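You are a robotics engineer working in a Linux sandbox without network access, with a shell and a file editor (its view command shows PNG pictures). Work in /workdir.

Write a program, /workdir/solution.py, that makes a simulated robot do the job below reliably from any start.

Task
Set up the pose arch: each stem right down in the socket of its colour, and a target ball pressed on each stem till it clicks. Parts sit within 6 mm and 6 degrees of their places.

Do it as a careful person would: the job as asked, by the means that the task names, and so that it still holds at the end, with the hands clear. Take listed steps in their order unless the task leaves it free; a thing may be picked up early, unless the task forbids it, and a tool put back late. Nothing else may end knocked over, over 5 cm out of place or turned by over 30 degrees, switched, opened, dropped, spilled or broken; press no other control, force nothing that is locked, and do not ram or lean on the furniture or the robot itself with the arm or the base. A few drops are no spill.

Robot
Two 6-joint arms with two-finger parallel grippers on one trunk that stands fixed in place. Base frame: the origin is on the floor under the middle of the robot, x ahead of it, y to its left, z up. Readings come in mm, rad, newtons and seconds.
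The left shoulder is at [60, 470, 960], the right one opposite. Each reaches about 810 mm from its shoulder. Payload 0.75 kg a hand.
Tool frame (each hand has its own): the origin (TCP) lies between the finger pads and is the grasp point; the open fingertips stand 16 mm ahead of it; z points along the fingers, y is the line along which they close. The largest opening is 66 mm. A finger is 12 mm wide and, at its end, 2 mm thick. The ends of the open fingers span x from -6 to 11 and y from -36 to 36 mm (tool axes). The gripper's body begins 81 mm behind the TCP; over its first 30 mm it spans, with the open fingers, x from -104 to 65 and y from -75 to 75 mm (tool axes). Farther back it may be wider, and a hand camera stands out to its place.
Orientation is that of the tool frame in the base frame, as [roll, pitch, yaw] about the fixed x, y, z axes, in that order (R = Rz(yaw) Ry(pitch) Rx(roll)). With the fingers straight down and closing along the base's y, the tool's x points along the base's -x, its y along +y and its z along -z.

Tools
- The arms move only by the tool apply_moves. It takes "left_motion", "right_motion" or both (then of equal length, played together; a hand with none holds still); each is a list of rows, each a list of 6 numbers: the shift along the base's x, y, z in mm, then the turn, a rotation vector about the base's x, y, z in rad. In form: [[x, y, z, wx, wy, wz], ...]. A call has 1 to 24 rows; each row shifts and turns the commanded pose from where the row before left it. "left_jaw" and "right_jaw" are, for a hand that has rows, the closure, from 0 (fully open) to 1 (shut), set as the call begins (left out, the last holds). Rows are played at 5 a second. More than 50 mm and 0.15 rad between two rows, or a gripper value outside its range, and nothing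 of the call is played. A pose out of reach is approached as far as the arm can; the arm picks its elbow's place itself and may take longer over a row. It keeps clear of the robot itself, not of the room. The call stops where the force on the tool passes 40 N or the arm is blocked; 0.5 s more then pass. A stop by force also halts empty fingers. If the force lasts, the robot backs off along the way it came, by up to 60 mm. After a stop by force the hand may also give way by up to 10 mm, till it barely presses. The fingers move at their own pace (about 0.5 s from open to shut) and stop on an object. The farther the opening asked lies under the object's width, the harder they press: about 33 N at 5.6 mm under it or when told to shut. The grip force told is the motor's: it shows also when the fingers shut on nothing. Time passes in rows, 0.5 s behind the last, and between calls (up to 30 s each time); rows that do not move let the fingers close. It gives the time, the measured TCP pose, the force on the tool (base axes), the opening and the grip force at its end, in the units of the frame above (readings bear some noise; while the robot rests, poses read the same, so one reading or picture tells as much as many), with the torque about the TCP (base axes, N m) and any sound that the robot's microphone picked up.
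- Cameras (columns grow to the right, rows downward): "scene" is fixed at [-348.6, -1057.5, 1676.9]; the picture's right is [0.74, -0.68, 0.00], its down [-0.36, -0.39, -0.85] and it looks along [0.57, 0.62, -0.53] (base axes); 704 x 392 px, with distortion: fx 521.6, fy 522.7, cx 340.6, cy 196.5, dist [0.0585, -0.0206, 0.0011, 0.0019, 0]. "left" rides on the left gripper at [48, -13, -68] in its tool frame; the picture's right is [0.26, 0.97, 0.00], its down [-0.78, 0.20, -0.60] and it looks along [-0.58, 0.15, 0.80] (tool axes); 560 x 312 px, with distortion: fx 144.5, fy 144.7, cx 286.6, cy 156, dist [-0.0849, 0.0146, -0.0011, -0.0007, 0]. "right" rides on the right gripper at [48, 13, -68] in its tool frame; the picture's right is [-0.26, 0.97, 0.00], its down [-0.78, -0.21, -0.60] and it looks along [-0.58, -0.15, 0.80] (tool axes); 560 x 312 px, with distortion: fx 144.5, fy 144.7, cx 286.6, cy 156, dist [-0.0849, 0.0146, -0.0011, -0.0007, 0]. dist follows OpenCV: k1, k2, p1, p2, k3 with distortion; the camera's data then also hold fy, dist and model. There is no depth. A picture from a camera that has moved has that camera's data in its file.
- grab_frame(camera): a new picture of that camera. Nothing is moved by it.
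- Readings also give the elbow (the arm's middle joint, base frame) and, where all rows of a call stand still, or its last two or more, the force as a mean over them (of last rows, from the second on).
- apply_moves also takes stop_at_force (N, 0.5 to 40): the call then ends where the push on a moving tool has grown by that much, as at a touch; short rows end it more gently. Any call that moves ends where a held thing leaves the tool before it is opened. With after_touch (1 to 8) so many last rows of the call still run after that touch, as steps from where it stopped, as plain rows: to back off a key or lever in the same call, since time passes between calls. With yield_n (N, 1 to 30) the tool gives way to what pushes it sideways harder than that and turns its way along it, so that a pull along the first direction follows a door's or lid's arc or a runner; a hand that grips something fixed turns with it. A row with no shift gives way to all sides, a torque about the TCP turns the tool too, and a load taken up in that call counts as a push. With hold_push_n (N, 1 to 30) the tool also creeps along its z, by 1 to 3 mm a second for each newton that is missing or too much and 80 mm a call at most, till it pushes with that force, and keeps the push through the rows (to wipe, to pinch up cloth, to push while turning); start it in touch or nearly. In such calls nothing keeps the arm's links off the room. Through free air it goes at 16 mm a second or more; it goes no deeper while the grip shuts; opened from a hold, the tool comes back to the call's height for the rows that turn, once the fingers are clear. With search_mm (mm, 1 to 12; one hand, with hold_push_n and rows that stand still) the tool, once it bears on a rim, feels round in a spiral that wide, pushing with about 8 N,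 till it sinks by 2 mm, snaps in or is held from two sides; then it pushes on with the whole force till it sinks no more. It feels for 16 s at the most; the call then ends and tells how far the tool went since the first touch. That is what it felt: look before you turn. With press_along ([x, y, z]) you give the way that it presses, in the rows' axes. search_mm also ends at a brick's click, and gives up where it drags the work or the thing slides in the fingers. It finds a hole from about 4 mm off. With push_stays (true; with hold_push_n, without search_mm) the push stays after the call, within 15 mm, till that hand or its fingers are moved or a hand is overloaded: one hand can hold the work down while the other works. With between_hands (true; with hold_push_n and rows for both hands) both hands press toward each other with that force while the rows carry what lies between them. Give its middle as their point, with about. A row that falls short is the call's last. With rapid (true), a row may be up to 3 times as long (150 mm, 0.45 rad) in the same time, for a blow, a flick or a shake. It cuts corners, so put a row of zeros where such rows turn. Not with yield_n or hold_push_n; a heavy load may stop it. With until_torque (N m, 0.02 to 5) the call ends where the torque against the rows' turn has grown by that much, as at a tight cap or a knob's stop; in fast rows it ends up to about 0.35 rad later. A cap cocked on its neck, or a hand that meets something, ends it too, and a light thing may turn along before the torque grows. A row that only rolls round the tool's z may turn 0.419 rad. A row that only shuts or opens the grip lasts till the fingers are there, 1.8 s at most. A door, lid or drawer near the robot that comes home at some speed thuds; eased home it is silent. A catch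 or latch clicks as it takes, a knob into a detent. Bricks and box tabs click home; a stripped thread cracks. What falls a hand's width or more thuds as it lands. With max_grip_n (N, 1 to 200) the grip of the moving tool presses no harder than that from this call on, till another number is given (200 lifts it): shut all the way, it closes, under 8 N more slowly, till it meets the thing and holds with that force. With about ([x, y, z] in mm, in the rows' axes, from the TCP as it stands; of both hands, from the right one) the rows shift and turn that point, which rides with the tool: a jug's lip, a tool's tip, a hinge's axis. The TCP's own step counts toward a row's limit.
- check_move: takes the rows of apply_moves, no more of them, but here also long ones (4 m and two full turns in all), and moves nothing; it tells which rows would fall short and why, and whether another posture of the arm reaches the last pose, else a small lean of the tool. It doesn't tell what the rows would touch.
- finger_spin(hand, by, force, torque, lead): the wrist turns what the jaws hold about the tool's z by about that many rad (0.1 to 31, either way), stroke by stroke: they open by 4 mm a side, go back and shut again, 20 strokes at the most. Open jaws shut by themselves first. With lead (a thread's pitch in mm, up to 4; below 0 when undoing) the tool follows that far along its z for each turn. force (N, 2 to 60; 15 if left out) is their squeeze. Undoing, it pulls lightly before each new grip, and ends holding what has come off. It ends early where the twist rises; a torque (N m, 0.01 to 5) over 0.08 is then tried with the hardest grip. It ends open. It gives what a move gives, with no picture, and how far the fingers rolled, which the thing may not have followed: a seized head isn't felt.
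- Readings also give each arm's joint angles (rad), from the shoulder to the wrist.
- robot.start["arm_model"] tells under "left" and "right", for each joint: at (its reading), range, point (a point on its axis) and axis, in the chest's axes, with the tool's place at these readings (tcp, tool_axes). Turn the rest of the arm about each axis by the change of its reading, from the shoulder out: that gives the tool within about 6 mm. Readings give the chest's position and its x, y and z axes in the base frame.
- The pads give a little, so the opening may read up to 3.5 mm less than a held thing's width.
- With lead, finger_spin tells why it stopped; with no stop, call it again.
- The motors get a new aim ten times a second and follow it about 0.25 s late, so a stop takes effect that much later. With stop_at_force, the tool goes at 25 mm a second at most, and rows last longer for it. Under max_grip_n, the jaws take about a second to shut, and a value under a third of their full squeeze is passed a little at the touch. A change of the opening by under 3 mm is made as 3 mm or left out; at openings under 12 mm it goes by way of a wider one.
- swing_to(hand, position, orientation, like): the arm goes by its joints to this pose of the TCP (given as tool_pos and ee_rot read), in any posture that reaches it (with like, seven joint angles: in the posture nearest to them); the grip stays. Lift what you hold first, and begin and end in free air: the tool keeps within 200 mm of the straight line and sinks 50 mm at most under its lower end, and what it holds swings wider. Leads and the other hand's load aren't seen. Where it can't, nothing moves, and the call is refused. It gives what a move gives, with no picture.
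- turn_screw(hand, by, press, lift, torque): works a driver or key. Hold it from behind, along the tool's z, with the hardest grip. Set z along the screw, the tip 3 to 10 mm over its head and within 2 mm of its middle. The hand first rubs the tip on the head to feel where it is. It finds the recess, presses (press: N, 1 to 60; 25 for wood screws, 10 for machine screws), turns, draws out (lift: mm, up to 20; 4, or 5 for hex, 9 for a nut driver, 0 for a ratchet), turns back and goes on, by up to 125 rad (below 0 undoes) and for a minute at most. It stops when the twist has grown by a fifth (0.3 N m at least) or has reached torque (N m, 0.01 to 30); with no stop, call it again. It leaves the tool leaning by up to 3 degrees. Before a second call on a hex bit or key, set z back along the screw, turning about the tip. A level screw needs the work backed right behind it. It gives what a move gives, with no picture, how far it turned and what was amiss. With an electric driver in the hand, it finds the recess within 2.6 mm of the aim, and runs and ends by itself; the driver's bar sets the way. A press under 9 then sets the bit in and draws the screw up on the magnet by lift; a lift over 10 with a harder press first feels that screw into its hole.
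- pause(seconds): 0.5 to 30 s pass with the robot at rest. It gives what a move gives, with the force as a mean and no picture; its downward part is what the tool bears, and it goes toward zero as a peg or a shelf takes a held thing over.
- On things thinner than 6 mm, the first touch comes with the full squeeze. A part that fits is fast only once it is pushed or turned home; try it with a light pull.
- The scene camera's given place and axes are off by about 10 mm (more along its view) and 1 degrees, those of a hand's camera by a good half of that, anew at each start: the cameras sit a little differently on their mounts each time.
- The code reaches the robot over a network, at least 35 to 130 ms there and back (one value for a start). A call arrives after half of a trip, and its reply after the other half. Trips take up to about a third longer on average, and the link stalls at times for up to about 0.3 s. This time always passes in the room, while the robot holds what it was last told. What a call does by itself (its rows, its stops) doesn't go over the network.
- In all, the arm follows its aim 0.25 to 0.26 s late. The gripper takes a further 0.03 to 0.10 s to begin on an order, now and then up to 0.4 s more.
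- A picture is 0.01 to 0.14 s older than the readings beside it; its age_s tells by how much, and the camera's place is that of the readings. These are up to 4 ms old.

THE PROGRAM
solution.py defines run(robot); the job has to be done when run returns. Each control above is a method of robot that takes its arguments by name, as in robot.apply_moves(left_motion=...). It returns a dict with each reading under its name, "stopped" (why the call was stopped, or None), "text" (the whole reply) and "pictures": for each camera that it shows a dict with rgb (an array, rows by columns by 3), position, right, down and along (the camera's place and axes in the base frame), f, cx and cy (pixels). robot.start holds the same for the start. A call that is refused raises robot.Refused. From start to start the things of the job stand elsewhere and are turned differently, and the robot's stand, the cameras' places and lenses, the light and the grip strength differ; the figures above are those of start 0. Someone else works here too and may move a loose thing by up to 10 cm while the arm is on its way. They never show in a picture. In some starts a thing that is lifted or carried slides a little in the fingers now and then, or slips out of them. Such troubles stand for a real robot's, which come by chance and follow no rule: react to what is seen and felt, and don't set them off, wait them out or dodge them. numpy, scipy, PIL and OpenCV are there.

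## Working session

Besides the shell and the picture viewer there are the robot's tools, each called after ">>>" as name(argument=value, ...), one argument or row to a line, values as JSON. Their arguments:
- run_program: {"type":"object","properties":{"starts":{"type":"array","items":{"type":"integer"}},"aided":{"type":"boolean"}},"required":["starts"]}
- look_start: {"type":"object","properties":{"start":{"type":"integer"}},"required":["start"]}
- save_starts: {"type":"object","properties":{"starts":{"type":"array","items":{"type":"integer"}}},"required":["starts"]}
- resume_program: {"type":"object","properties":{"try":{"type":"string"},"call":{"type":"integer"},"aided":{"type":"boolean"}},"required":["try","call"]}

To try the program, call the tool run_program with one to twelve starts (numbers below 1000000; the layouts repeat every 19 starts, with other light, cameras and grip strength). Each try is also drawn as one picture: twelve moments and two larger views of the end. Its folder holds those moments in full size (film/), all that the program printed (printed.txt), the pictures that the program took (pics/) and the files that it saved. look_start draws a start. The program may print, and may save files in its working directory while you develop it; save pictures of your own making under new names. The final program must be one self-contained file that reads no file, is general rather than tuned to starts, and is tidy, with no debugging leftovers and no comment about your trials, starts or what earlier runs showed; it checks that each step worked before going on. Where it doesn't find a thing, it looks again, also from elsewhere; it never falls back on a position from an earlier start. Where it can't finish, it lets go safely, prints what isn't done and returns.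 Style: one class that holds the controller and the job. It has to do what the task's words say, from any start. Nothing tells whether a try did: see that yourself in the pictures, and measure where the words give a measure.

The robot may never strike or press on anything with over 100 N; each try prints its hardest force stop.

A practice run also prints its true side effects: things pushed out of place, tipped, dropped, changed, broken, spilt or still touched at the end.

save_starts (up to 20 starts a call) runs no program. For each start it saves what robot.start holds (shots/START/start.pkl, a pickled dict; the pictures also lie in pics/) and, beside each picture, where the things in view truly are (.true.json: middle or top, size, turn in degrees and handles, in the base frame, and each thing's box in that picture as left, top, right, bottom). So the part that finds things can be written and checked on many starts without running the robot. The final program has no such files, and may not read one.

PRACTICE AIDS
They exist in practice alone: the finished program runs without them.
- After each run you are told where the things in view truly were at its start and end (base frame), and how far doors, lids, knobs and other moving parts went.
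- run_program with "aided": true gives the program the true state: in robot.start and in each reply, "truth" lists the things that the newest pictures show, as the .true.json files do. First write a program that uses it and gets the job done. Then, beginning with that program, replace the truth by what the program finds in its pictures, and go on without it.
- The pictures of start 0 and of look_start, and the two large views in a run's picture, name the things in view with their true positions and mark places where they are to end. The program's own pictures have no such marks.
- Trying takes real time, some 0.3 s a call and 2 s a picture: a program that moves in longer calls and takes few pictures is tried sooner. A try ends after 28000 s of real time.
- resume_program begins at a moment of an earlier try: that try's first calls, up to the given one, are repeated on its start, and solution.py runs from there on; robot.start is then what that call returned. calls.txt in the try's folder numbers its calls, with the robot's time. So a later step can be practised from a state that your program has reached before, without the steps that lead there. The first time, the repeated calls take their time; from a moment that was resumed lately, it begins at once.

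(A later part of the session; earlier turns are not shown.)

View /workdir/v/a.png

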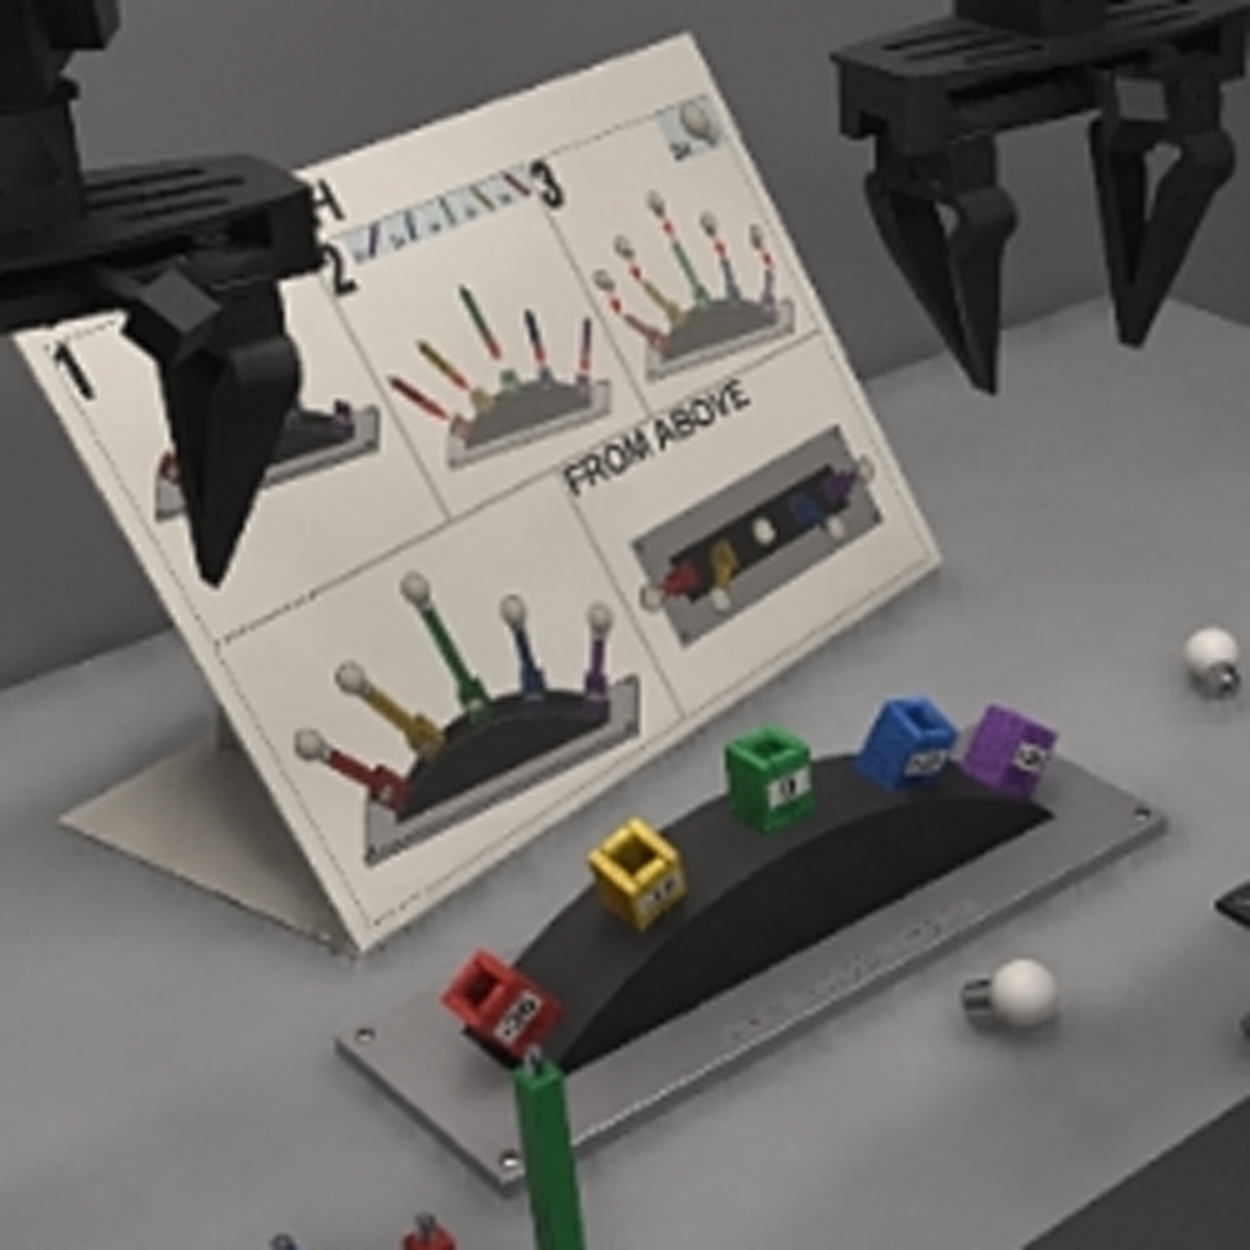

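View /workdir/v/b.png

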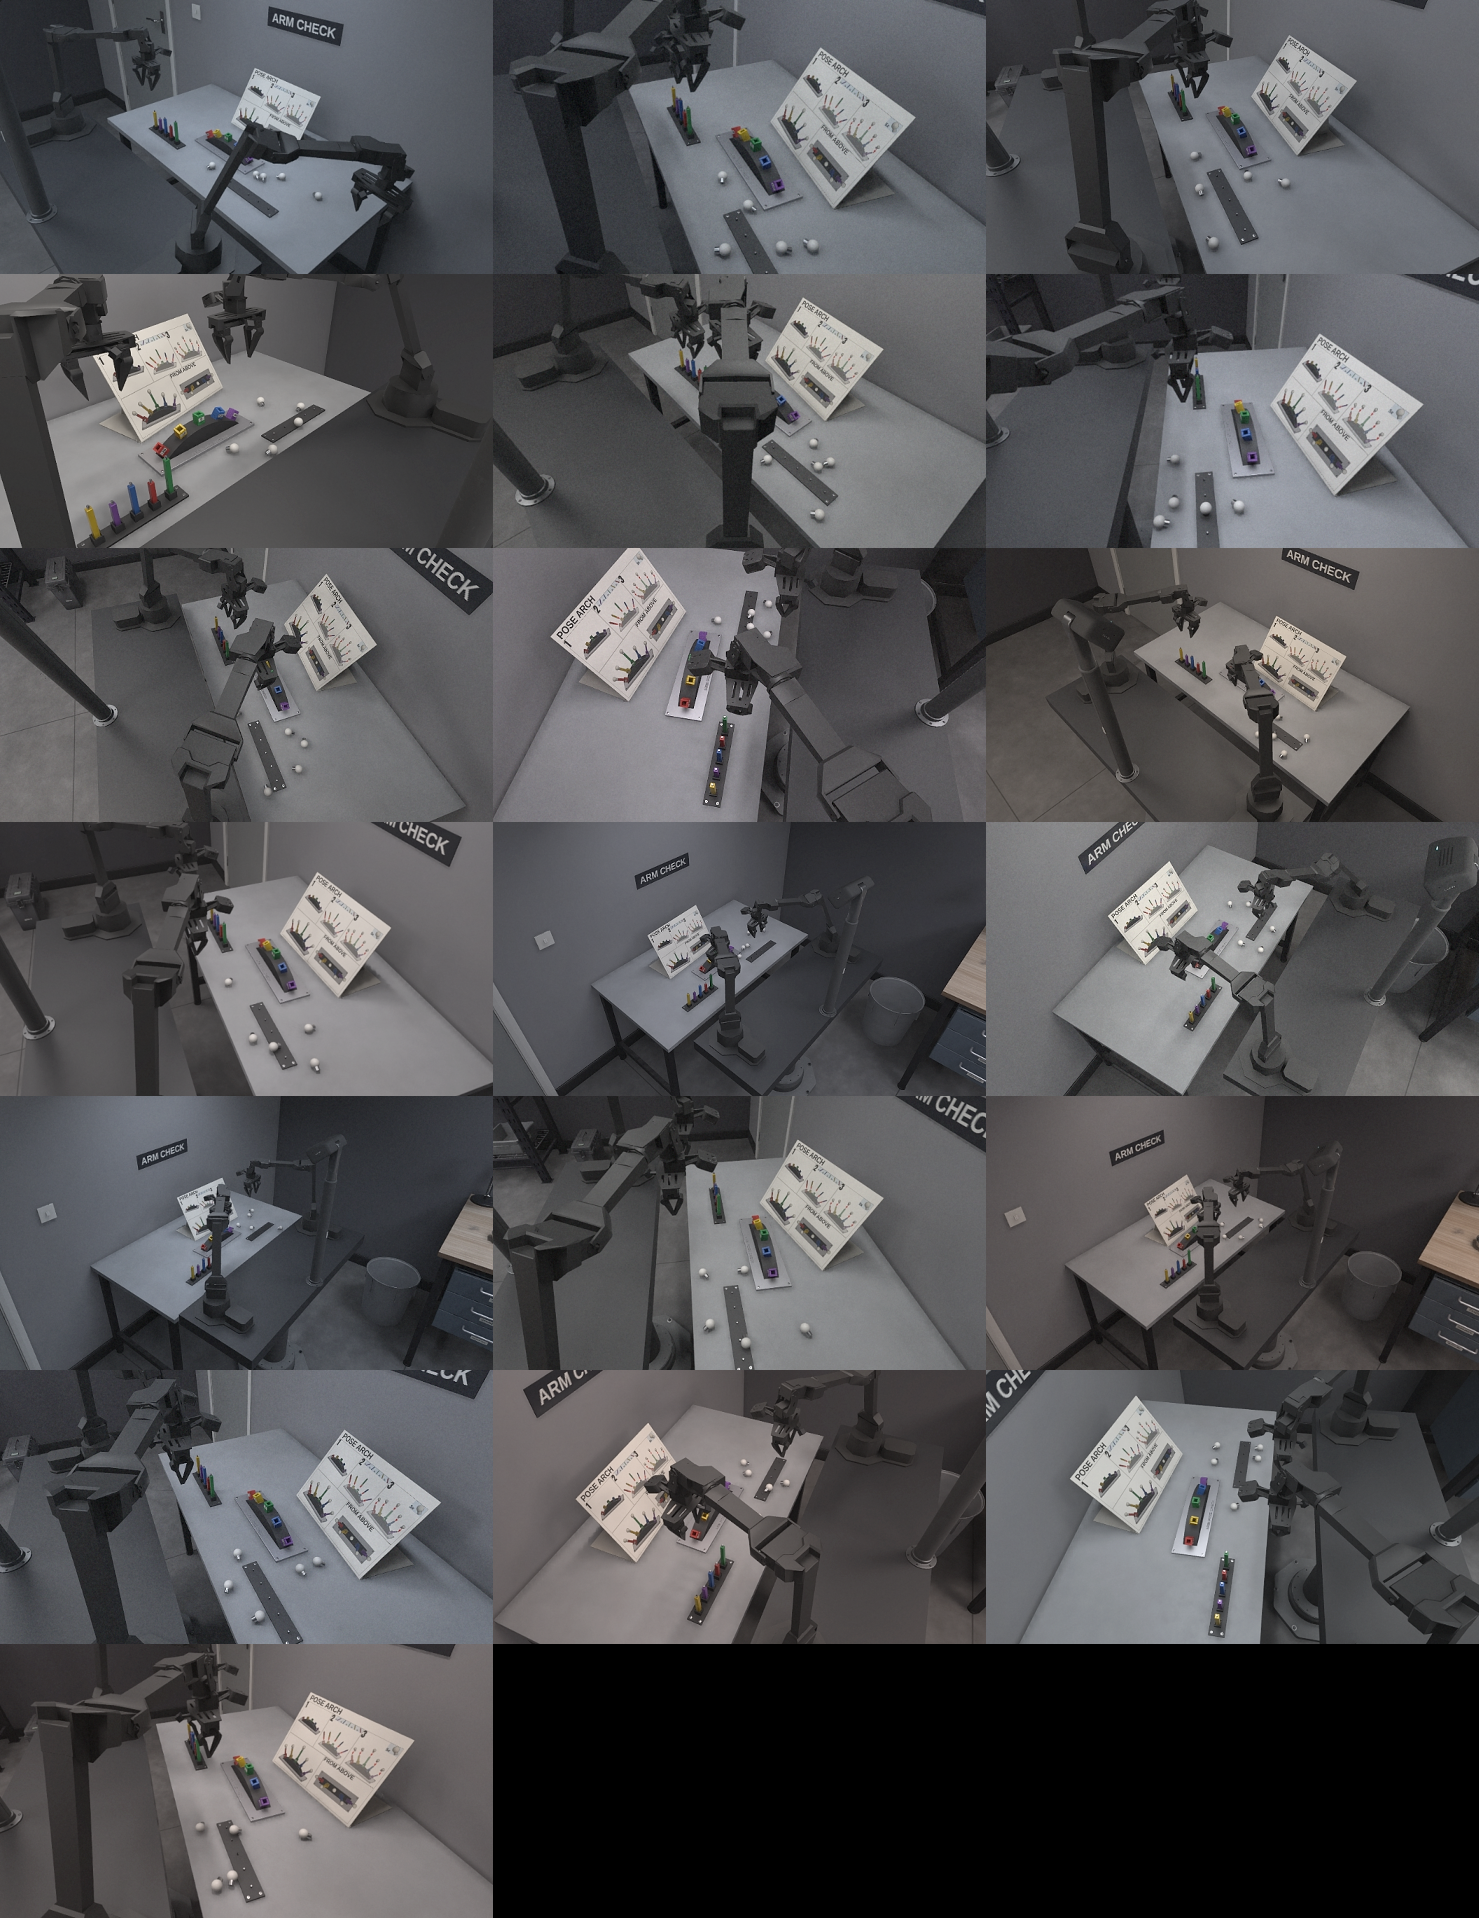

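View /workdir/runs/002_start3/pics/000_scene.png

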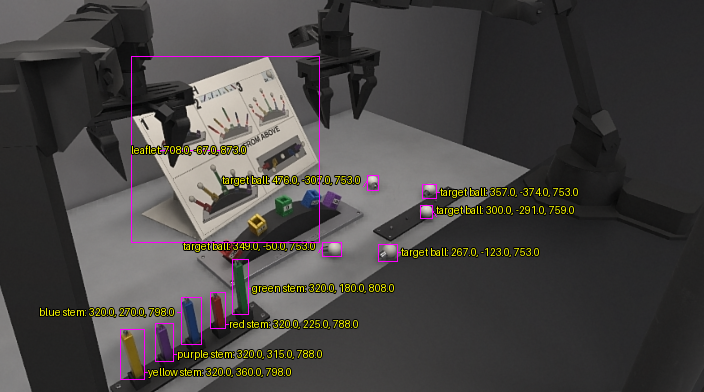

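```bash
cd /workdir; ls -R runs; cat > /tmp/b.py <<'E'
import pickle,json,numpy as np,cv2
def up(i,c,box,k,g=0.7):
    s=pickle.load(open(f'shots/{i}/start.pkl','rb'))
    im=s['pictures'][c]['rgb'][...,::-1]
    if box: im=im[box[1]:box[3],box[0]:box[2]]
    im=cv2.resize(im,None,fx=k,fy=k,interpolation=cv2.INTER_CUBIC)
    return (255*(im/255.)**g).astype(np.uint8)
cv2.imwrite('v/b.png',np.vstack([np.hstack([up(i,'left',None,1.3),up(i,'right',None,1.3)]) for i in (1,3,17)]))
for i in range(19):
    s=pickle.load(open(f'shots/{i}/start.pkl','rb'))
    for c in ('left','right'):
        p=s['pictures'][c]; print(i,c,p['f'],p['fy'],p['cx'],p['cy'],p['dist'],p['rgb'].shape)
    p=s['pictures']['scene']; print(i,p['f'],p['fy'],p['cx'],p['cy'],p['dist'],p['rgb'].shape)
E
python3 /tmp/b.py | head -24; python3 -c "
import numpy,scipy,cv2,PIL;print(numpy.__version__,scipy.__version__,cv2.__version__)"; pip list 2>/dev/null; which gcc g++
```

```text
runs:
002_start3

runs/002_start3:
pics

runs/002_start3/pics:
000_left.json
000_left.png
000_right.json
000_right.png
000_scene.json
000_scene.png
0 left 144.5 144.7 286.6 156.0 [-0.0849  0.0146 -0.0011 -0.0007  0.    ] (312, 560, 3)
0 right 144.5 144.7 286.6 156.0 [-0.0849  0.0146 -0.0011 -0.0007  0.    ] (312, 560, 3)
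0 521.6 522.7 340.6 196.5 [ 0.0585 -0.0206  0.0011  0.0019  0.    ] (392, 704, 3)
1 left 144.5 144.7 286.6 156.0 [-0.0849  0.0146 -0.0011 -0.0007  0.    ] (312, 560, 3)
1 right 144.5 144.7 286.6 156.0 [-0.0849  0.0146 -0.0011 -0.0007  0.    ] (312, 560, 3)
1 474.0 475.0 340.6 196.5 [ 0.0585 -0.0206  0.0011  0.0019  0.    ] (392, 704, 3)
2 left 144.5 144.7 286.6 156.0 [-0.0849  0.0146 -0.0011 -0.0007  0.    ] (312, 560, 3)
2 right 144.5 144.7 286.6 156.0 [-0.0849  0.0146 -0.0011 -0.0007  0.    ] (312, 560, 3)
2 396.0 396.9 340.6 196.5 [ 0.0585 -0.0206  0.0011  0.0019  0.    ] (392, 704, 3)
3 left 144.5 144.7 286.6 156.0 [-0.0849  0.0146 -0.0011 -0.0007  0.    ] (312, 560, 3)
3 right 144.5 144.7 286.6 156.0 [-0.0849  0.0146 -0.0011 -0.0007  0.    ] (312, 560, 3)
3 493.4 494.4 340.6 196.5 [ 0.0585 -0.0206  0.0011  0.0019  0.    ] (392, 704, 3)
4 left 144.5 144.7 286.6 156.0 [-0.0849  0.0146 -0.0011 -0.0007  0.    ] (312, 560, 3)
4 right 144.5 144.7 286.6 156.0 [-0.0849  0.0146 -0.0011 -0.0007  0.    ] (312, 560, 3)
4 415.9 416.8 340.6 196.5 [ 0.0585 -0.0206  0.0011  0.0019  0.    ] (392, 704, 3)
5 left 144.5 144.7 286.6 156.0 [-0.0849  0.0146 -0.0011 -0.0007  0.    ] (312, 560, 3)
5 right 144.5 144.7 286.6 156.0 [-0.0849  0.0146 -0.0011 -0.0007  0.    ] (312, 560, 3)
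5 409.1 410.0 340.6 196.5 [ 0.0585 -0.0206  0.0011  0.0019  0.    ] (392, 704, 3)
6 left 144.5 144.7 286.6 156.0 [-0.0849  0.0146 -0.0011 -0.0007  0.    ] (312, 560, 3)
6 right 144.5 144.7 286.6 156.0 [-0.0849  0.0146 -0.0011 -0.0007  0.    ] (312, 560, 3)
6 353.5 354.2 340.6 196.5 [ 0.0585 -0.0206  0.0011  0.0019  0.    ] (392, 704, 3)
7 left 144.5 144.7 286.6 156.0 [-0.0849  0.0146 -0.0011 -0.0007  0.    ] (312, 560, 3)
7 right 144.5 144.7 286.6 156.0 [-0.0849  0.0146 -0.0011 -0.0007  0.    ] (312, 560, 3)
7 452.4 453.3 340.6 196.5 [ 0.0585 -0.0206  0.0011  0.0019  0.    ] (392, 704, 3)
2.3.5 1.16.1 4.12.0which: no gcc in (/usr/local/sbin:/usr/local/bin:/usr/sbin:/usr/bin:/sbin:/bin)
which: no g++ in (/usr/local/sbin:/usr/local/bin:/usr/sbin:/usr/bin:/sbin:/bin)
```

View /workdir/v/b.png

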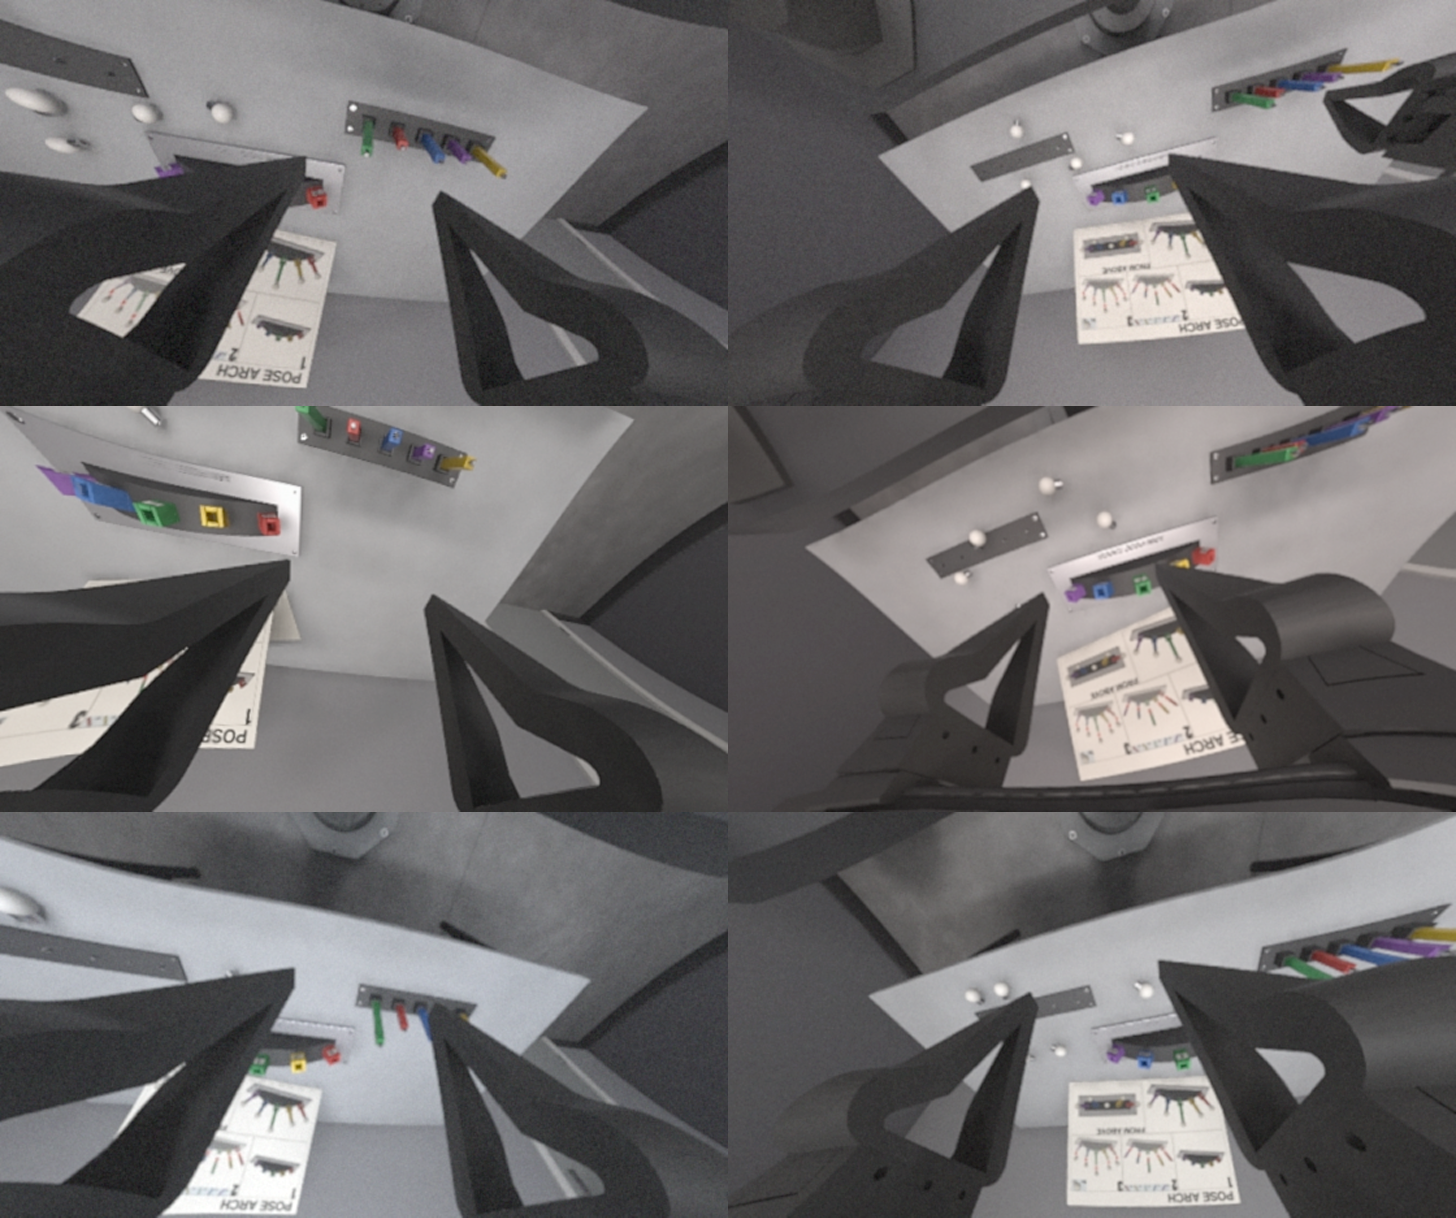

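```bash
cd /workdir; cat > /tmp/b.py <<'E'
import pickle,json,numpy as np,cv2
from scipy.spatial.transform import Rotation as Ro
np.set_printoptions(precision=2,suppress=True,linewidth=200)
for c in ('left','right'):
  for i in range(19):
    s=pickle.load(open(f'shots/{i}/start.pkl','rb'))
    p=s['pictures'][c]; R=Ro.from_euler('xyz',s[c+'_ee_rot']).as_matrix(); t=np.array(s[c+'_tool_pos'])
    print(i,c,p['f'],R.T@(p['position']-t),R.T@p['right'],R.T@p['down'],R.T@p['along'])
def up(i,c,box,k,g=0.7):
    s=pickle.load(open(f'shots/{i}/start.pkl','rb'))
    im=s['pictures'][c]['rgb'][...,::-1]
    if box: im=im[box[1]:box[3],box[0]:box[2]]
    im=cv2.resize(im,None,fx=k,fy=k,interpolation=cv2.INTER_CUBIC)
    return (255*(im/255.)**g).astype(np.uint8)
ims=[up(i,c,None,0.5) for i in range(19) for c in ('left','right')]
ims+=[ims[0]*0]*4
cv2.imwrite('v/b.png',np.vstack([np.hstack(ims[6*r:6*r+6]) for r in range(7)]))
E
python3 /tmp/b.py
```

```text
0 left 144.5 [ 47.5  -12.65 -68.41] [ 0.25  0.97 -0.  ] [-0.78  0.2  -0.6 ] [-0.58  0.15  0.8 ]
1 left 144.5 [ 47.81 -12.23 -68.39] [ 0.26  0.97 -0.  ] [-0.78  0.21 -0.6 ] [-0.58  0.15  0.8 ]
2 left 144.5 [ 47.64 -12.45 -68.18] [0.26 0.97 0.  ] [-0.78  0.21 -0.6 ] [-0.58  0.15  0.8 ]
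3 left 144.5 [ 47.65 -12.45 -68.34] [0.26 0.97 0.  ] [-0.78  0.21 -0.6 ] [-0.58  0.15  0.8 ]
4 left 144.5 [ 47.48 -12.26 -68.66] [0.26 0.97 0.  ] [-0.78  0.21 -0.6 ] [-0.58  0.15  0.8 ]
5 left 144.5 [ 47.84 -12.71 -68.64] [0.26 0.97 0.  ] [-0.77  0.21 -0.6 ] [-0.58  0.15  0.8 ]
6 left 144.5 [ 47.38 -12.89 -68.45] [ 0.26  0.97 -0.  ] [-0.78  0.21 -0.6 ] [-0.58  0.15  0.8 ]
7 left 144.5 [ 47.63 -12.48 -68.17] [0.26 0.97 0.  ] [-0.78  0.21 -0.6 ] [-0.58  0.15  0.8 ]
8 left 144.5 [ 47.67 -12.88 -68.34] [ 0.26  0.97 -0.  ] [-0.77  0.21 -0.6 ] [-0.58  0.15  0.8 ]
9 left 144.5 [ 47.61 -12.94 -68.58] [ 0.26  0.97 -0.  ] [-0.77  0.21 -0.6 ] [-0.58  0.15  0.8 ]
10 left 144.5 [ 47.79 -12.64 -68.39] [ 0.26  0.97 -0.  ] [-0.78  0.21 -0.6 ] [-0.58  0.15  0.8 ]
11 left 144.5 [ 47.47 -12.15 -68.52] [0.26 0.97 0.  ] [-0.77  0.21 -0.6 ] [-0.58  0.15  0.8 ]
12 left 144.5 [ 47.41 -12.4  -68.49] [ 0.26  0.97 -0.  ] [-0.78  0.2  -0.6 ] [-0.58  0.15  0.8 ]
13 left 144.5 [ 47.54 -12.61 -68.65] [ 0.26  0.97 -0.  ] [-0.78  0.2  -0.6 ] [-0.58  0.15  0.8 ]
14 left 144.5 [ 47.34 -12.61 -68.45] [0.26 0.97 0.  ] [-0.78  0.21 -0.6 ] [-0.58  0.15  0.8 ]
15 left 144.5 [ 47.57 -12.53 -68.49] [0.26 0.97 0.  ] [-0.78  0.21 -0.6 ] [-0.58  0.15  0.8 ]
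16 left 144.5 [ 47.46 -12.72 -68.3 ] [ 0.26  0.97 -0.  ] [-0.78  0.21 -0.6 ] [-0.58  0.15  0.8 ]
17 left 144.5 [ 47.61 -12.87 -68.18] [0.26 0.97 0.  ] [-0.78  0.21 -0.6 ] [-0.58  0.15  0.8 ]
18 left 144.5 [ 47.15 -13.05 -68.55] [0.26 0.97 0.  ] [-0.78  0.21 -0.6 ] [-0.58  0.15  0.8 ]
0 right 144.5 [ 47.78  12.13 -68.38] [-0.26  0.97  0.  ] [-0.78 -0.21 -0.6 ] [-0.58 -0.15  0.8 ]
1 right 144.5 [ 47.88  12.71 -68.  ] [-0.26  0.97 -0.  ] [-0.78 -0.21 -0.6 ] [-0.58 -0.15  0.8 ]
2 right 144.5 [ 48.    12.71 -68.17] [-0.26  0.97  0.  ] [-0.78 -0.2  -0.6 ] [-0.58 -0.15  0.8 ]
3 right 144.5 [ 46.94  12.64 -65.89] [-0.26  0.97  0.  ] [-0.77 -0.2  -0.6 ] [-0.58 -0.15  0.8 ]
4 right 144.5 [ 47.8   13.21 -68.15] [-0.26  0.97  0.  ] [-0.78 -0.21 -0.6 ] [-0.58 -0.16  0.8 ]
5 right 144.5 [ 46.67  12.01 -67.98] [-0.26  0.97 -0.  ] [-0.77 -0.21 -0.6 ] [-0.58 -0.15  0.8 ]
6 right 144.5 [ 47.38  12.2  -67.94] [-0.26  0.97  0.  ] [-0.78 -0.21 -0.6 ] [-0.58 -0.15  0.8 ]
7 right 144.5 [ 48.1   12.48 -67.81] [-0.26  0.97 -0.  ] [-0.77 -0.21 -0.6 ] [-0.58 -0.15  0.8 ]
8 right 144.5 [ 47.27  11.97 -68.16] [-0.26  0.97 -0.  ] [-0.78 -0.21 -0.6 ] [-0.58 -0.15  0.8 ]
9 right 144.5 [ 48.22  12.36 -68.3 ] [-0.26  0.97 -0.  ] [-0.78 -0.21 -0.6 ] [-0.58 -0.15  0.8 ]
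10 right 144.5 [ 47.97  12.51 -68.17] [-0.26  0.97 -0.  ] [-0.78 -0.21 -0.6 ] [-0.58 -0.15  0.8 ]
11 right 144.5 [ 47.06  12.7  -68.22] [-0.25  0.97  0.  ] [-0.78 -0.2  -0.6 ] [-0.58 -0.15  0.8 ]
12 right 144.5 [ 47.85  12.45 -68.04] [-0.26  0.97 -0.  ] [-0.77 -0.21 -0.6 ] [-0.58 -0.15  0.8 ]
13 right 144.5 [ 48.26  12.92 -68.11] [-0.26  0.97  0.  ] [-0.78 -0.21 -0.6 ] [-0.58 -0.15  0.8 ]
14 right 144.5 [ 47.04  12.6  -68.25] [-0.26  0.97  0.  ] [-0.78 -0.21 -0.6 ] [-0.57 -0.15  0.8 ]
15 right 144.5 [ 48.01  12.8  -68.37] [-0.26  0.97  0.  ] [-0.78 -0.21 -0.6 ] [-0.58 -0.15  0.8 ]
16 right 144.5 [ 47.94  12.27 -67.9 ] [-0.26  0.97 -0.  ] [-0.78 -0.21 -0.6 ] [-0.58 -0.15  0.8 ]
17 right 144.5 [ 47.77  12.31 -68.17] [-0.26  0.97 -0.  ] [-0.78 -0.21 -0.6 ] [-0.58 -0.15  0.8 ]
18 right 144.5 [ 47.19  12.72 -68.08] [-0.25  0.97  0.  ] [-0.78 -0.2  -0.6 ] [-0.58 -0.15  0.8 ]
```

View /workdir/v/b.png

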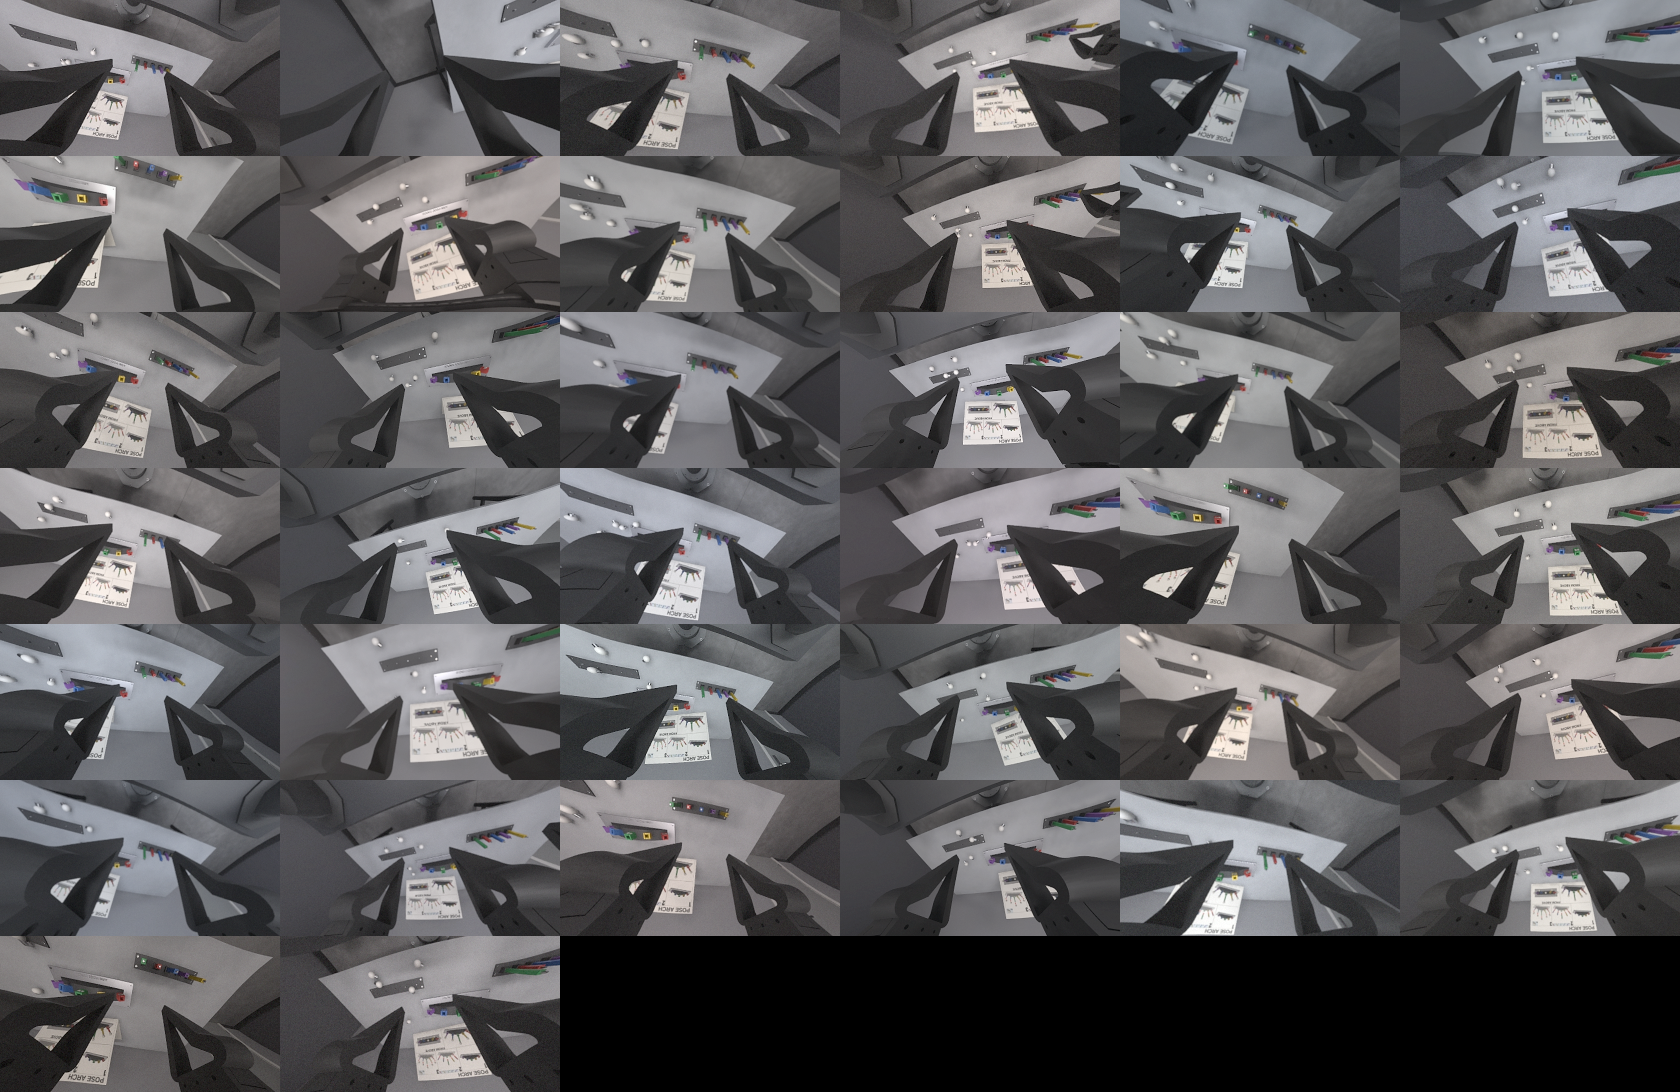

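```bash
mkdir -p /workdir/dev; cd /workdir; cat > /tmp/b.py <<'E'
import pickle,json,numpy as np,cv2
np.set_printoptions(precision=1,suppress=True,linewidth=200)
def ray(p,uv):
    K=np.array([[p['f'],0,p['cx']],[0,p['fy'],p['cy']],[0,0,1]])
    n=cv2.undistortPoints(np.array([[uv]],float),K,p['dist'])[0,0]
    d=n[0]*p['right']+n[1]*p['down']+p['along']; return d/np.linalg.norm(d)
S={i:pickle.load(open(f'shots/{i}/start.pkl','rb'))['pictures']['scene'] for i in (3,5,18)}
off={3:(320,0,0),5:(370,50,0),18:(370,50,0)}
obs={'green':{3:(284,199),5:(369.5,199),18:(356,174)},'purple':{3:(334,194),5:(380,261),18:(378,225)},'blue':{3:(314,193),5:(371.5,227),18:(364,197)},'yellow':{3:(257,220),5:(360,183),18:(343,162)},
 'c_near_right':{3:(363,214),5:(353,290),18:(360,252)},'c_far_left':{3:(197,259),5:(380,184),18:(353,162)},'c_near_left':{3:(232,286),5:(335,185),18:(315,170)}}
for k,o in obs.items():
    A=np.zeros((3,3));b=np.zeros(3)
    for i,uv in o.items():
        d=ray(S[i],uv);P=np.eye(3)-np.outer(d,d);A+=P;b+=P@(S[i]['position']-off[i])
    print(k,np.linalg.solve(A,b))
E
python3 /tmp/b.py
```

```text
green [140.3 -12.3 823.8]
purple [ 143.  -152.6  775. ]
blue [133.9 -86.8 808.9]
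yellow [130.2  62.4 814.3]
c_near_right [  85.8 -186.7  736. ]
c_far_left [198.9 165.  735.8]
c_near_left [ 78.6 159.8 740.6]
```

```bash
cd /workdir; cat > dev/base.py <<'E'
import pickle, time, os
import numpy as np, cv2
from scipy.spatial.transform import Rotation as Ro
np.set_printoptions(precision=2, suppress=True, linewidth=200)
DOWN = np.diag([-1., 1., -1.])
def rv(v): return Ro.from_rotvec(v).as_matrix()
def vr(R): return Ro.from_matrix(R).as_rotvec()
def rx(a): return rv([np.radians(a),0,0])
def ry(a): return rv([0,np.radians(a),0])
def rz(a): return rv([0,0,np.radians(a)])
class Dev:
    def __init__(s, robot):
        s.r = robot; s.last = robot.start; s.log=[]; s.n=0
        s.cmd = {h: s.pose(h) for h in ('left','right')}
        s.log.append(('start',robot.start,None))
    def pose(s,h):
        return np.array(s.last[h+'_tool_pos'],float), Ro.from_euler('xyz', s.last[h+'_ee_rot']).as_matrix()
    def rows(s,h,p,R,step=40,turn=0.12,n=None):
        p0,R0=s.cmd[h]; d=np.array(p)-p0; w=vr(R@R0.T)
        n=n or max(1,int(np.ceil(max(np.linalg.norm(d)/step,np.linalg.norm(w)/turn))))
        return [list(map(float,np.r_[d,w]/n))]*n
    def go(s,h,p,R,step=40,turn=0.12,still=0,tag='',jaw=None,**kw):
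        rows=s.rows(h,p,R,step,turn)+[[0.]*6]*still
        if jaw is not None: kw[h+'_jaw']=jaw
        while rows:
            s.last=s.r.apply_moves(**{h+'_motion':rows[:24]},**kw); rows=rows[24:]
        s.cmd[h]=(np.array(p,float),R)
        s.log.append((tag,s.last,dict(s.cmd)))
        q,Q=s.pose(h)
        print(tag,h,'t',s.last['time'],'err',q-p,np.degrees(vr(Q@R.T)),'F',s.last[h+'_contact_force'],'w',s.last[h+'_width'],s.last['stopped'],list(s.last.get('pictures',{})))
        return s.last
    def snap(s,c,tag=''):
        g=s.r.grab_frame(camera=c); s.log.append((tag,g,dict(s.cmd))); return g
    def save(s,name='log.pkl'):
        pickle.dump(s.log,open(name,'wb'))
E
cat > mk.sh <<'E'
#!/bin/bash
cat "$@" > /workdir/solution.py
E
chmod +x mk.sh
cat > dev/e1.py <<'E'
def run(robot):
    print(os.getcwd(), os.listdir('.'), os.path.exists('/workdir/dev/base.py'), os.cpu_count(), dir(robot))
    d=Dev(robot)
    print(robot.start.keys())
    X,Y=320,0
    r=d.go('right',[330,-200,1000],DOWN,tag='a')
    print(r['text']); print(r.keys())
    g=d.snap('right'); print(g['text'], g.keys())
    t=time.process_time(); a=np.random.rand(1000,1000); 
    for i in range(10): cv2.GaussianBlur(a,(0,0),3)
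    print('cpu',time.process_time()-t)
    d.go('left',[X+100,Y+150,900],DOWN,tag='red'); d.snap('left','red')
    d.go('left',[X+100,Y+80,890],DOWN,tag='yel'); d.snap('left','yel')
    d.go('left',[X+110,Y+10,870],DOWN,tag='gre'); d.snap('left','gre')
    d.go('left',[X+110,Y+10,850],ry(-40)@DOWN,tag='gre'); d.snap('left','gre')
    d.go('left',[X+90,Y+80,840],ry(-40)@DOWN,tag='gre'); d.snap('left','gre')
    d.go('left',[X+110,Y+150,950],DOWN,tag='up')
    d.go('left',[X,Y+180,900],DOWN,tag='stem'); d.snap('left','stem')
    d.go('left',[X,Y+180,860],DOWN,tag='stem'); d.snap('left','stem')
    d.go('left',[X,Y+180,960],DOWN,tag='up')
    d.go('left',[X,Y+350,1000],DOWN,tag='up')
    d.go('right',[X+100,Y-150,900],DOWN,tag='pur'); d.snap('right','pur')
    d.go('right',[X+100,Y-80,890],DOWN,tag='blu'); d.snap('right','blu')
    d.go('right',[349,-50,850],DOWN,tag='ball'); d.snap('right','ball')
    d.go('right',[349,-50,790],DOWN,tag='ball'); d.snap('right','ball')
    d.go('right',[349,-50,850],DOWN,tag='ball')
    d.go('right',[320,-260,850],DOWN,tag='peg');d.snap('right','peg')
    d.go('right',[310,-240,790],DOWN,tag='peg');d.snap('right','peg')
    d.go('right',[310,-240,900],DOWN,tag='peg')
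    d.save()
E
./mk.sh dev/base.py dev/e1.py
```

```text
(no output)
```

>>> run_program(
  starts=[3],
  aided=true,
)

```text
start 3: the program ran to its end; ended at 24 s after 33 calls; force stops 0; side effects: none; picture: runs/003_start3/film.png
truly, at the start (base frame, mm): red stem middle [320.0, 225.0, 788.0], turned -90.0 degrees; yellow stem middle [320.0, 360.0, 798.0], turned -90.0 degrees; green stem middle [320.0, 180.0, 808.0], turned -90.0 degrees; blue stem middle [320.0, 270.0, 798.0], turned -90.0 degrees; purple stem middle [320.0, 315.0, 788.0], turned -90.0 degrees; target ball middle [349.0, -50.0, 753.0], turned 39.0 degrees; target ball middle [267.0, -123.0, 753.0], turned 82.0 degrees; target ball middle [300.0, -291.0, 759.0], turned -66.0 degrees; target ball middle [476.0, -307.0, 753.0], turned 151.0 degrees; target ball middle [357.0, -374.0, 753.0], turned 99.0 degrees; leaflet middle [708.0, -67.0, 873.0], turned -77.0 degrees
truly, at the end (base frame, mm): red stem middle [320.0, 225.0, 788.0], turned -90.0 degrees; yellow stem middle [320.0, 360.0, 798.0], turned -90.0 degrees; green stem middle [320.0, 180.0, 808.0], turned -90.0 degrees; blue stem middle [320.0, 270.0, 798.0], turned -90.0 degrees; purple stem middle [320.0, 315.0, 788.0], turned -90.0 degrees; target ball middle [349.0, -50.0, 753.0], turned 39.0 degrees; target ball middle [267.0, -123.0, 753.0], turned 82.0 degrees; target ball middle [300.0, -291.0, 759.0], turned -66.0 degrees; target ball middle [476.0, -307.0, 753.0], turned 151.0 degrees; target ball middle [357.0, -374.0, 753.0], turned 99.0 degrees; leaflet middle [708.0, -67.0, 873.0], turned -77.0 degrees
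rque: [-0.03, 0.04, -0.13]
right_width: 66.0
right_grip_force: 0.0
right_joint angles: [0.792, 0.094, 0.0, 1.651, 0.002, 1.4, 0.798]
right_elbow: [122.0, -407.7, 1253.0]
right joints allow a turn about the tool's z of: [2.269, -3.84]
chest position: [-0.0, 0.1, 959.9]
chest axes: [[1.0, 0.0, 0.0], [0.0, 1.0, 0.0], [0.0, 0.0, 1.0]]
dict_keys(['stopped', 'text', 'time', 'left_tool_pos', 'left_ee_rot', 'left_contact_force', 'left_wrist_torque', 'left_width', 'left_grip_force', 'left_joint angles', 'left_elbow', 'right_tool_pos', 'right_ee_rot', 'right_contact_force', 'right_wrist_torque', 'right_width', 'right_grip_force', 'right_joint angles', 'right_elbow', "right joints allow a turn about the tool's z of", 'chest position', 'chest axes', 'truth', 'pictures'])
taken dict_keys(['stopped', 'text', 'taken', 'truth', 'pictures'])
cpu 0.185522124
red left t 3.2 err [-3.1  6.5  2.4] [0.26 0.17 0.02] F [-6.7, 5.6, -0.7] w 66.0 None []
yel left t 4.2 err [-3.8  3.5 -0.4] [ 0.21 -0.   -0.21] F [-7.4, 8.1, -0.5] w 66.0 None []
gre left t 5.2 err [-3.2  4.2 -1. ] [ 0.32 -0.   -0.21] F [-8.2, 10.8, -1.5] w 66.0 None []
gre left t 7.0 err [ -1.3   5.6 -14.4] [ 1.62  0.67 -0.13] F [5.3, -10.3, -3.2] w 66.0 None []
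gre left t 8.0 err [-2.9  1.3 -9.1] [ 1.39  0.28 -0.36] F [3.2, -7.7, -3.6] w 66.0 None []
up left t 9.8 err [-2.5  3.2 -0.2] [ 0.38 -0.57 -0.03] F [-7.5, 6.6, -0.4] w 66.0 None []
stem left t 11.2 err [-0.9  3.3 -2.1] [0.61 0.17 0.03] F [6.1, -6.1, -0.9] w 66.0 None []
stem left t 11.9 err [-0.2  2.6  5.6] [-0.32 -0.63 -0.03] F [0.7, 0.0, 2.3] w 66.0 None []
up left t 13.2 err [-1.4  5.  -7.7] [1.01 0.52 0.2 ] F [1.1, 0.1, -4.0] w 66.0 None []
up left t 14.7 err [ 1.5 -2.7  3.2] [-0.09 -0.11  0.09] F [6.2, -3.4, 1.3] w 66.0 None []
pur right t 16.1 err [-8.2 -5.9  4.1] [-0.03  0.23 -0.21] F [-7.1, -6.3, 0.0] w 66.0 None []
blu right t 17.1 err [-5.3 -4.8  1.4] [0.09 0.11 0.32] F [-8.1, -8.4, -1.6] w 66.0 None []
ball right t 18.3 err [-3.3 -3.6 -6.4] [-0.49  0.4   0.32] F [6.0, 9.6, -1.9] w 66.0 None []
ball right t 19.3 err [-1.2 -1.6  7.2] [ 0.72 -0.52  0.09] F [0.0, 0.6, 2.7] w 66.0 None []
ball right t 20.3 err [ -5.2  -6.9 -11.4] [-1.12  0.69  0.1 ] F [-0.2, 1.0, -4.6] w 66.0 None []
peg right t 22.1 err [-1.7 -1.3  3.4] [ 0.21  0.06 -0.21] F [5.1, 4.8, -2.3] w 66.0 None []
peg right t 23.1 err [-0.8 -0.8 11.4] [ 0.89 -0.69  0.1 ] F [1.4, 0.5, 2.5] w 66.0 None []
peg right t 24.3 err [-4.8 -2.6 -1.8] [-0.09  0.63  0.09] F [0.0, -0.6, -4.1] w 66.0 None []
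```

```bash
cd /workdir; ls runs/003_start3 runs/003_start3/pics; head -c 1500 runs/003_start3/printed.txt; head -5 runs/003_start3/calls.txt; cat > dev/view.py <<'E'
import pickle,sys,numpy as np,cv2
def pics(path):
    L=pickle.load(open(path,'rb')); out=[]
    for tag,r,cmd in L[1:]:
        for c,p in r.get('pictures',{}).items(): out.append((tag,c,p))
    return out
def up(p,k=2,g=0.75,box=None):
    im=p['rgb'][...,::-1]
    if box: im=im[box[1]:box[3],box[0]:box[2]]
    im=cv2.resize(im,None,fx=k,fy=k,interpolation=cv2.INTER_CUBIC)
    return (255*(im/255.)**g).astype(np.uint8)
def grid(ims,n):
    H=max(i.shape[0] for i in ims);W=max(i.shape[1] for i in ims)
    ims=[cv2.copyMakeBorder(i,0,H-i.shape[0],0,W-i.shape[1],cv2.BORDER_CONSTANT) for i in ims]
    ims=list(ims)+[ims[0]*0]*(-len(ims)%n)
    return np.vstack([np.hstack(ims[i:i+n]) for i in range(0,len(ims),n)])
E
python3 -c "
import sys;sys.path.insert(0,'dev')
from view import *
P=pics('runs/003_start3/log.pkl')
print([(t,c) for t,c,p in P])
cv2.imwrite('v/a.png',grid([up(p,1) for t,c,p in P],3))
"
```

```text
runs/003_start3:
calls.txt
film
film.png
log.pkl
pics
printed.txt
solution.py

runs/003_start3/pics:
000_left.json
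000_left.png
000_right.json
000_right.png
000_scene.json
000_scene.png
002_right.json
002_right.png
004_left.json
004_left.png
006_left.json
006_left.png
009_left.json
009_left.png
011_left.json
011_left.png
013_left.json
013_left.png
017_left.json
017_left.png
019_left.json
019_left.png
023_right.json
023_right.png
026_right.json
026_right.png
028_right.json
028_right.png
030_right.json
030_right.png
033_right.json
033_right.png
036_right.json
036_right.png
/workdir/runs/003_start3 ['.link', 'solution.py', 'printed.txt', 'pics'] True 2 ['Refused', '__class__', '__delattr__', '__dict__', '__dir__', '__doc__', '__eq__', '__firstlineno__', '__format__', '__ge__', '__getattr__', '__getattribute__', '__getstate__', '__gt__', '__hash__', '__init__', '__init_subclass__', '__le__', '__lt__', '__module__', '__ne__', '__new__', '__reduce__', '__reduce_ex__', '__repr__', '__setattr__', '__sizeof__', '__static_attributes__', '__str__', '__subclasshook__', '__weakref__', '_answer', '_n', 'start']
dict_keys(['stopped', 'text', 'time', 'left_tool_pos', 'left_ee_rot', 'left_contact_force', 'left_wrist_torque', 'left_width', 'left_grip_force', 'left_joint angles', 'left_elbow', 'right_tool_pos', 'right_ee_rot', 'right_contact_force', 'right_wrist_torque', 'right_width', 'right_grip_force', 'right_joint angles', 'right_elbow', 'chest position', 'chest axes', 'truth', 'pictures', 'arm_model'])
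a right t 1.4 err [-1.7  2.5  1.2] [-0.03  0.23 -0.32] F [6.3, 6.5, 1.1] w 66.0 None []
time: 1.4
left_tool_pos: [405.3, 249.3, 1034.4]
left_ee_rot: [3.129, -0.015, 3.14]
left_contact_force: [0.8, 0.9, -0.4]
left_wrist_torque: [-0.09, -0.01, -0.01]
left_width: 66.0
left_grip_force: 0.1
left_joint angles: [0.569, 0.185, 0.0, 1.417, -0.002, 1.559, 0.565]
left_elbow: [156.0, 408.9, 1243.9]
right_tool_pos: [328.3, -197.5, 1001.2]
right_ee_rot: [-3.141, -0.004, 3.136]
right_contact_force: [6.3, 6.5, 1.1]
right_wrist_torque: [-0.03, 0.04, -0.13]
right_width: 66.0
1 1.4 s apply_moves
2 1.4 s grab_frame
3 3.2 s apply_moves
4 3.2 s grab_frame
5 4.2 s apply_moves
[('', 'right'), ('red', 'left'), ('yel', 'left'), ('gre', 'left'), ('gre', 'left'), ('gre', 'left'), ('stem', 'left'), ('stem', 'left'), ('pur', 'right'), ('blu', 'right'), ('ball', 'right'), ('ball', 'right'), ('peg', 'right'), ('peg', 'right')]
```

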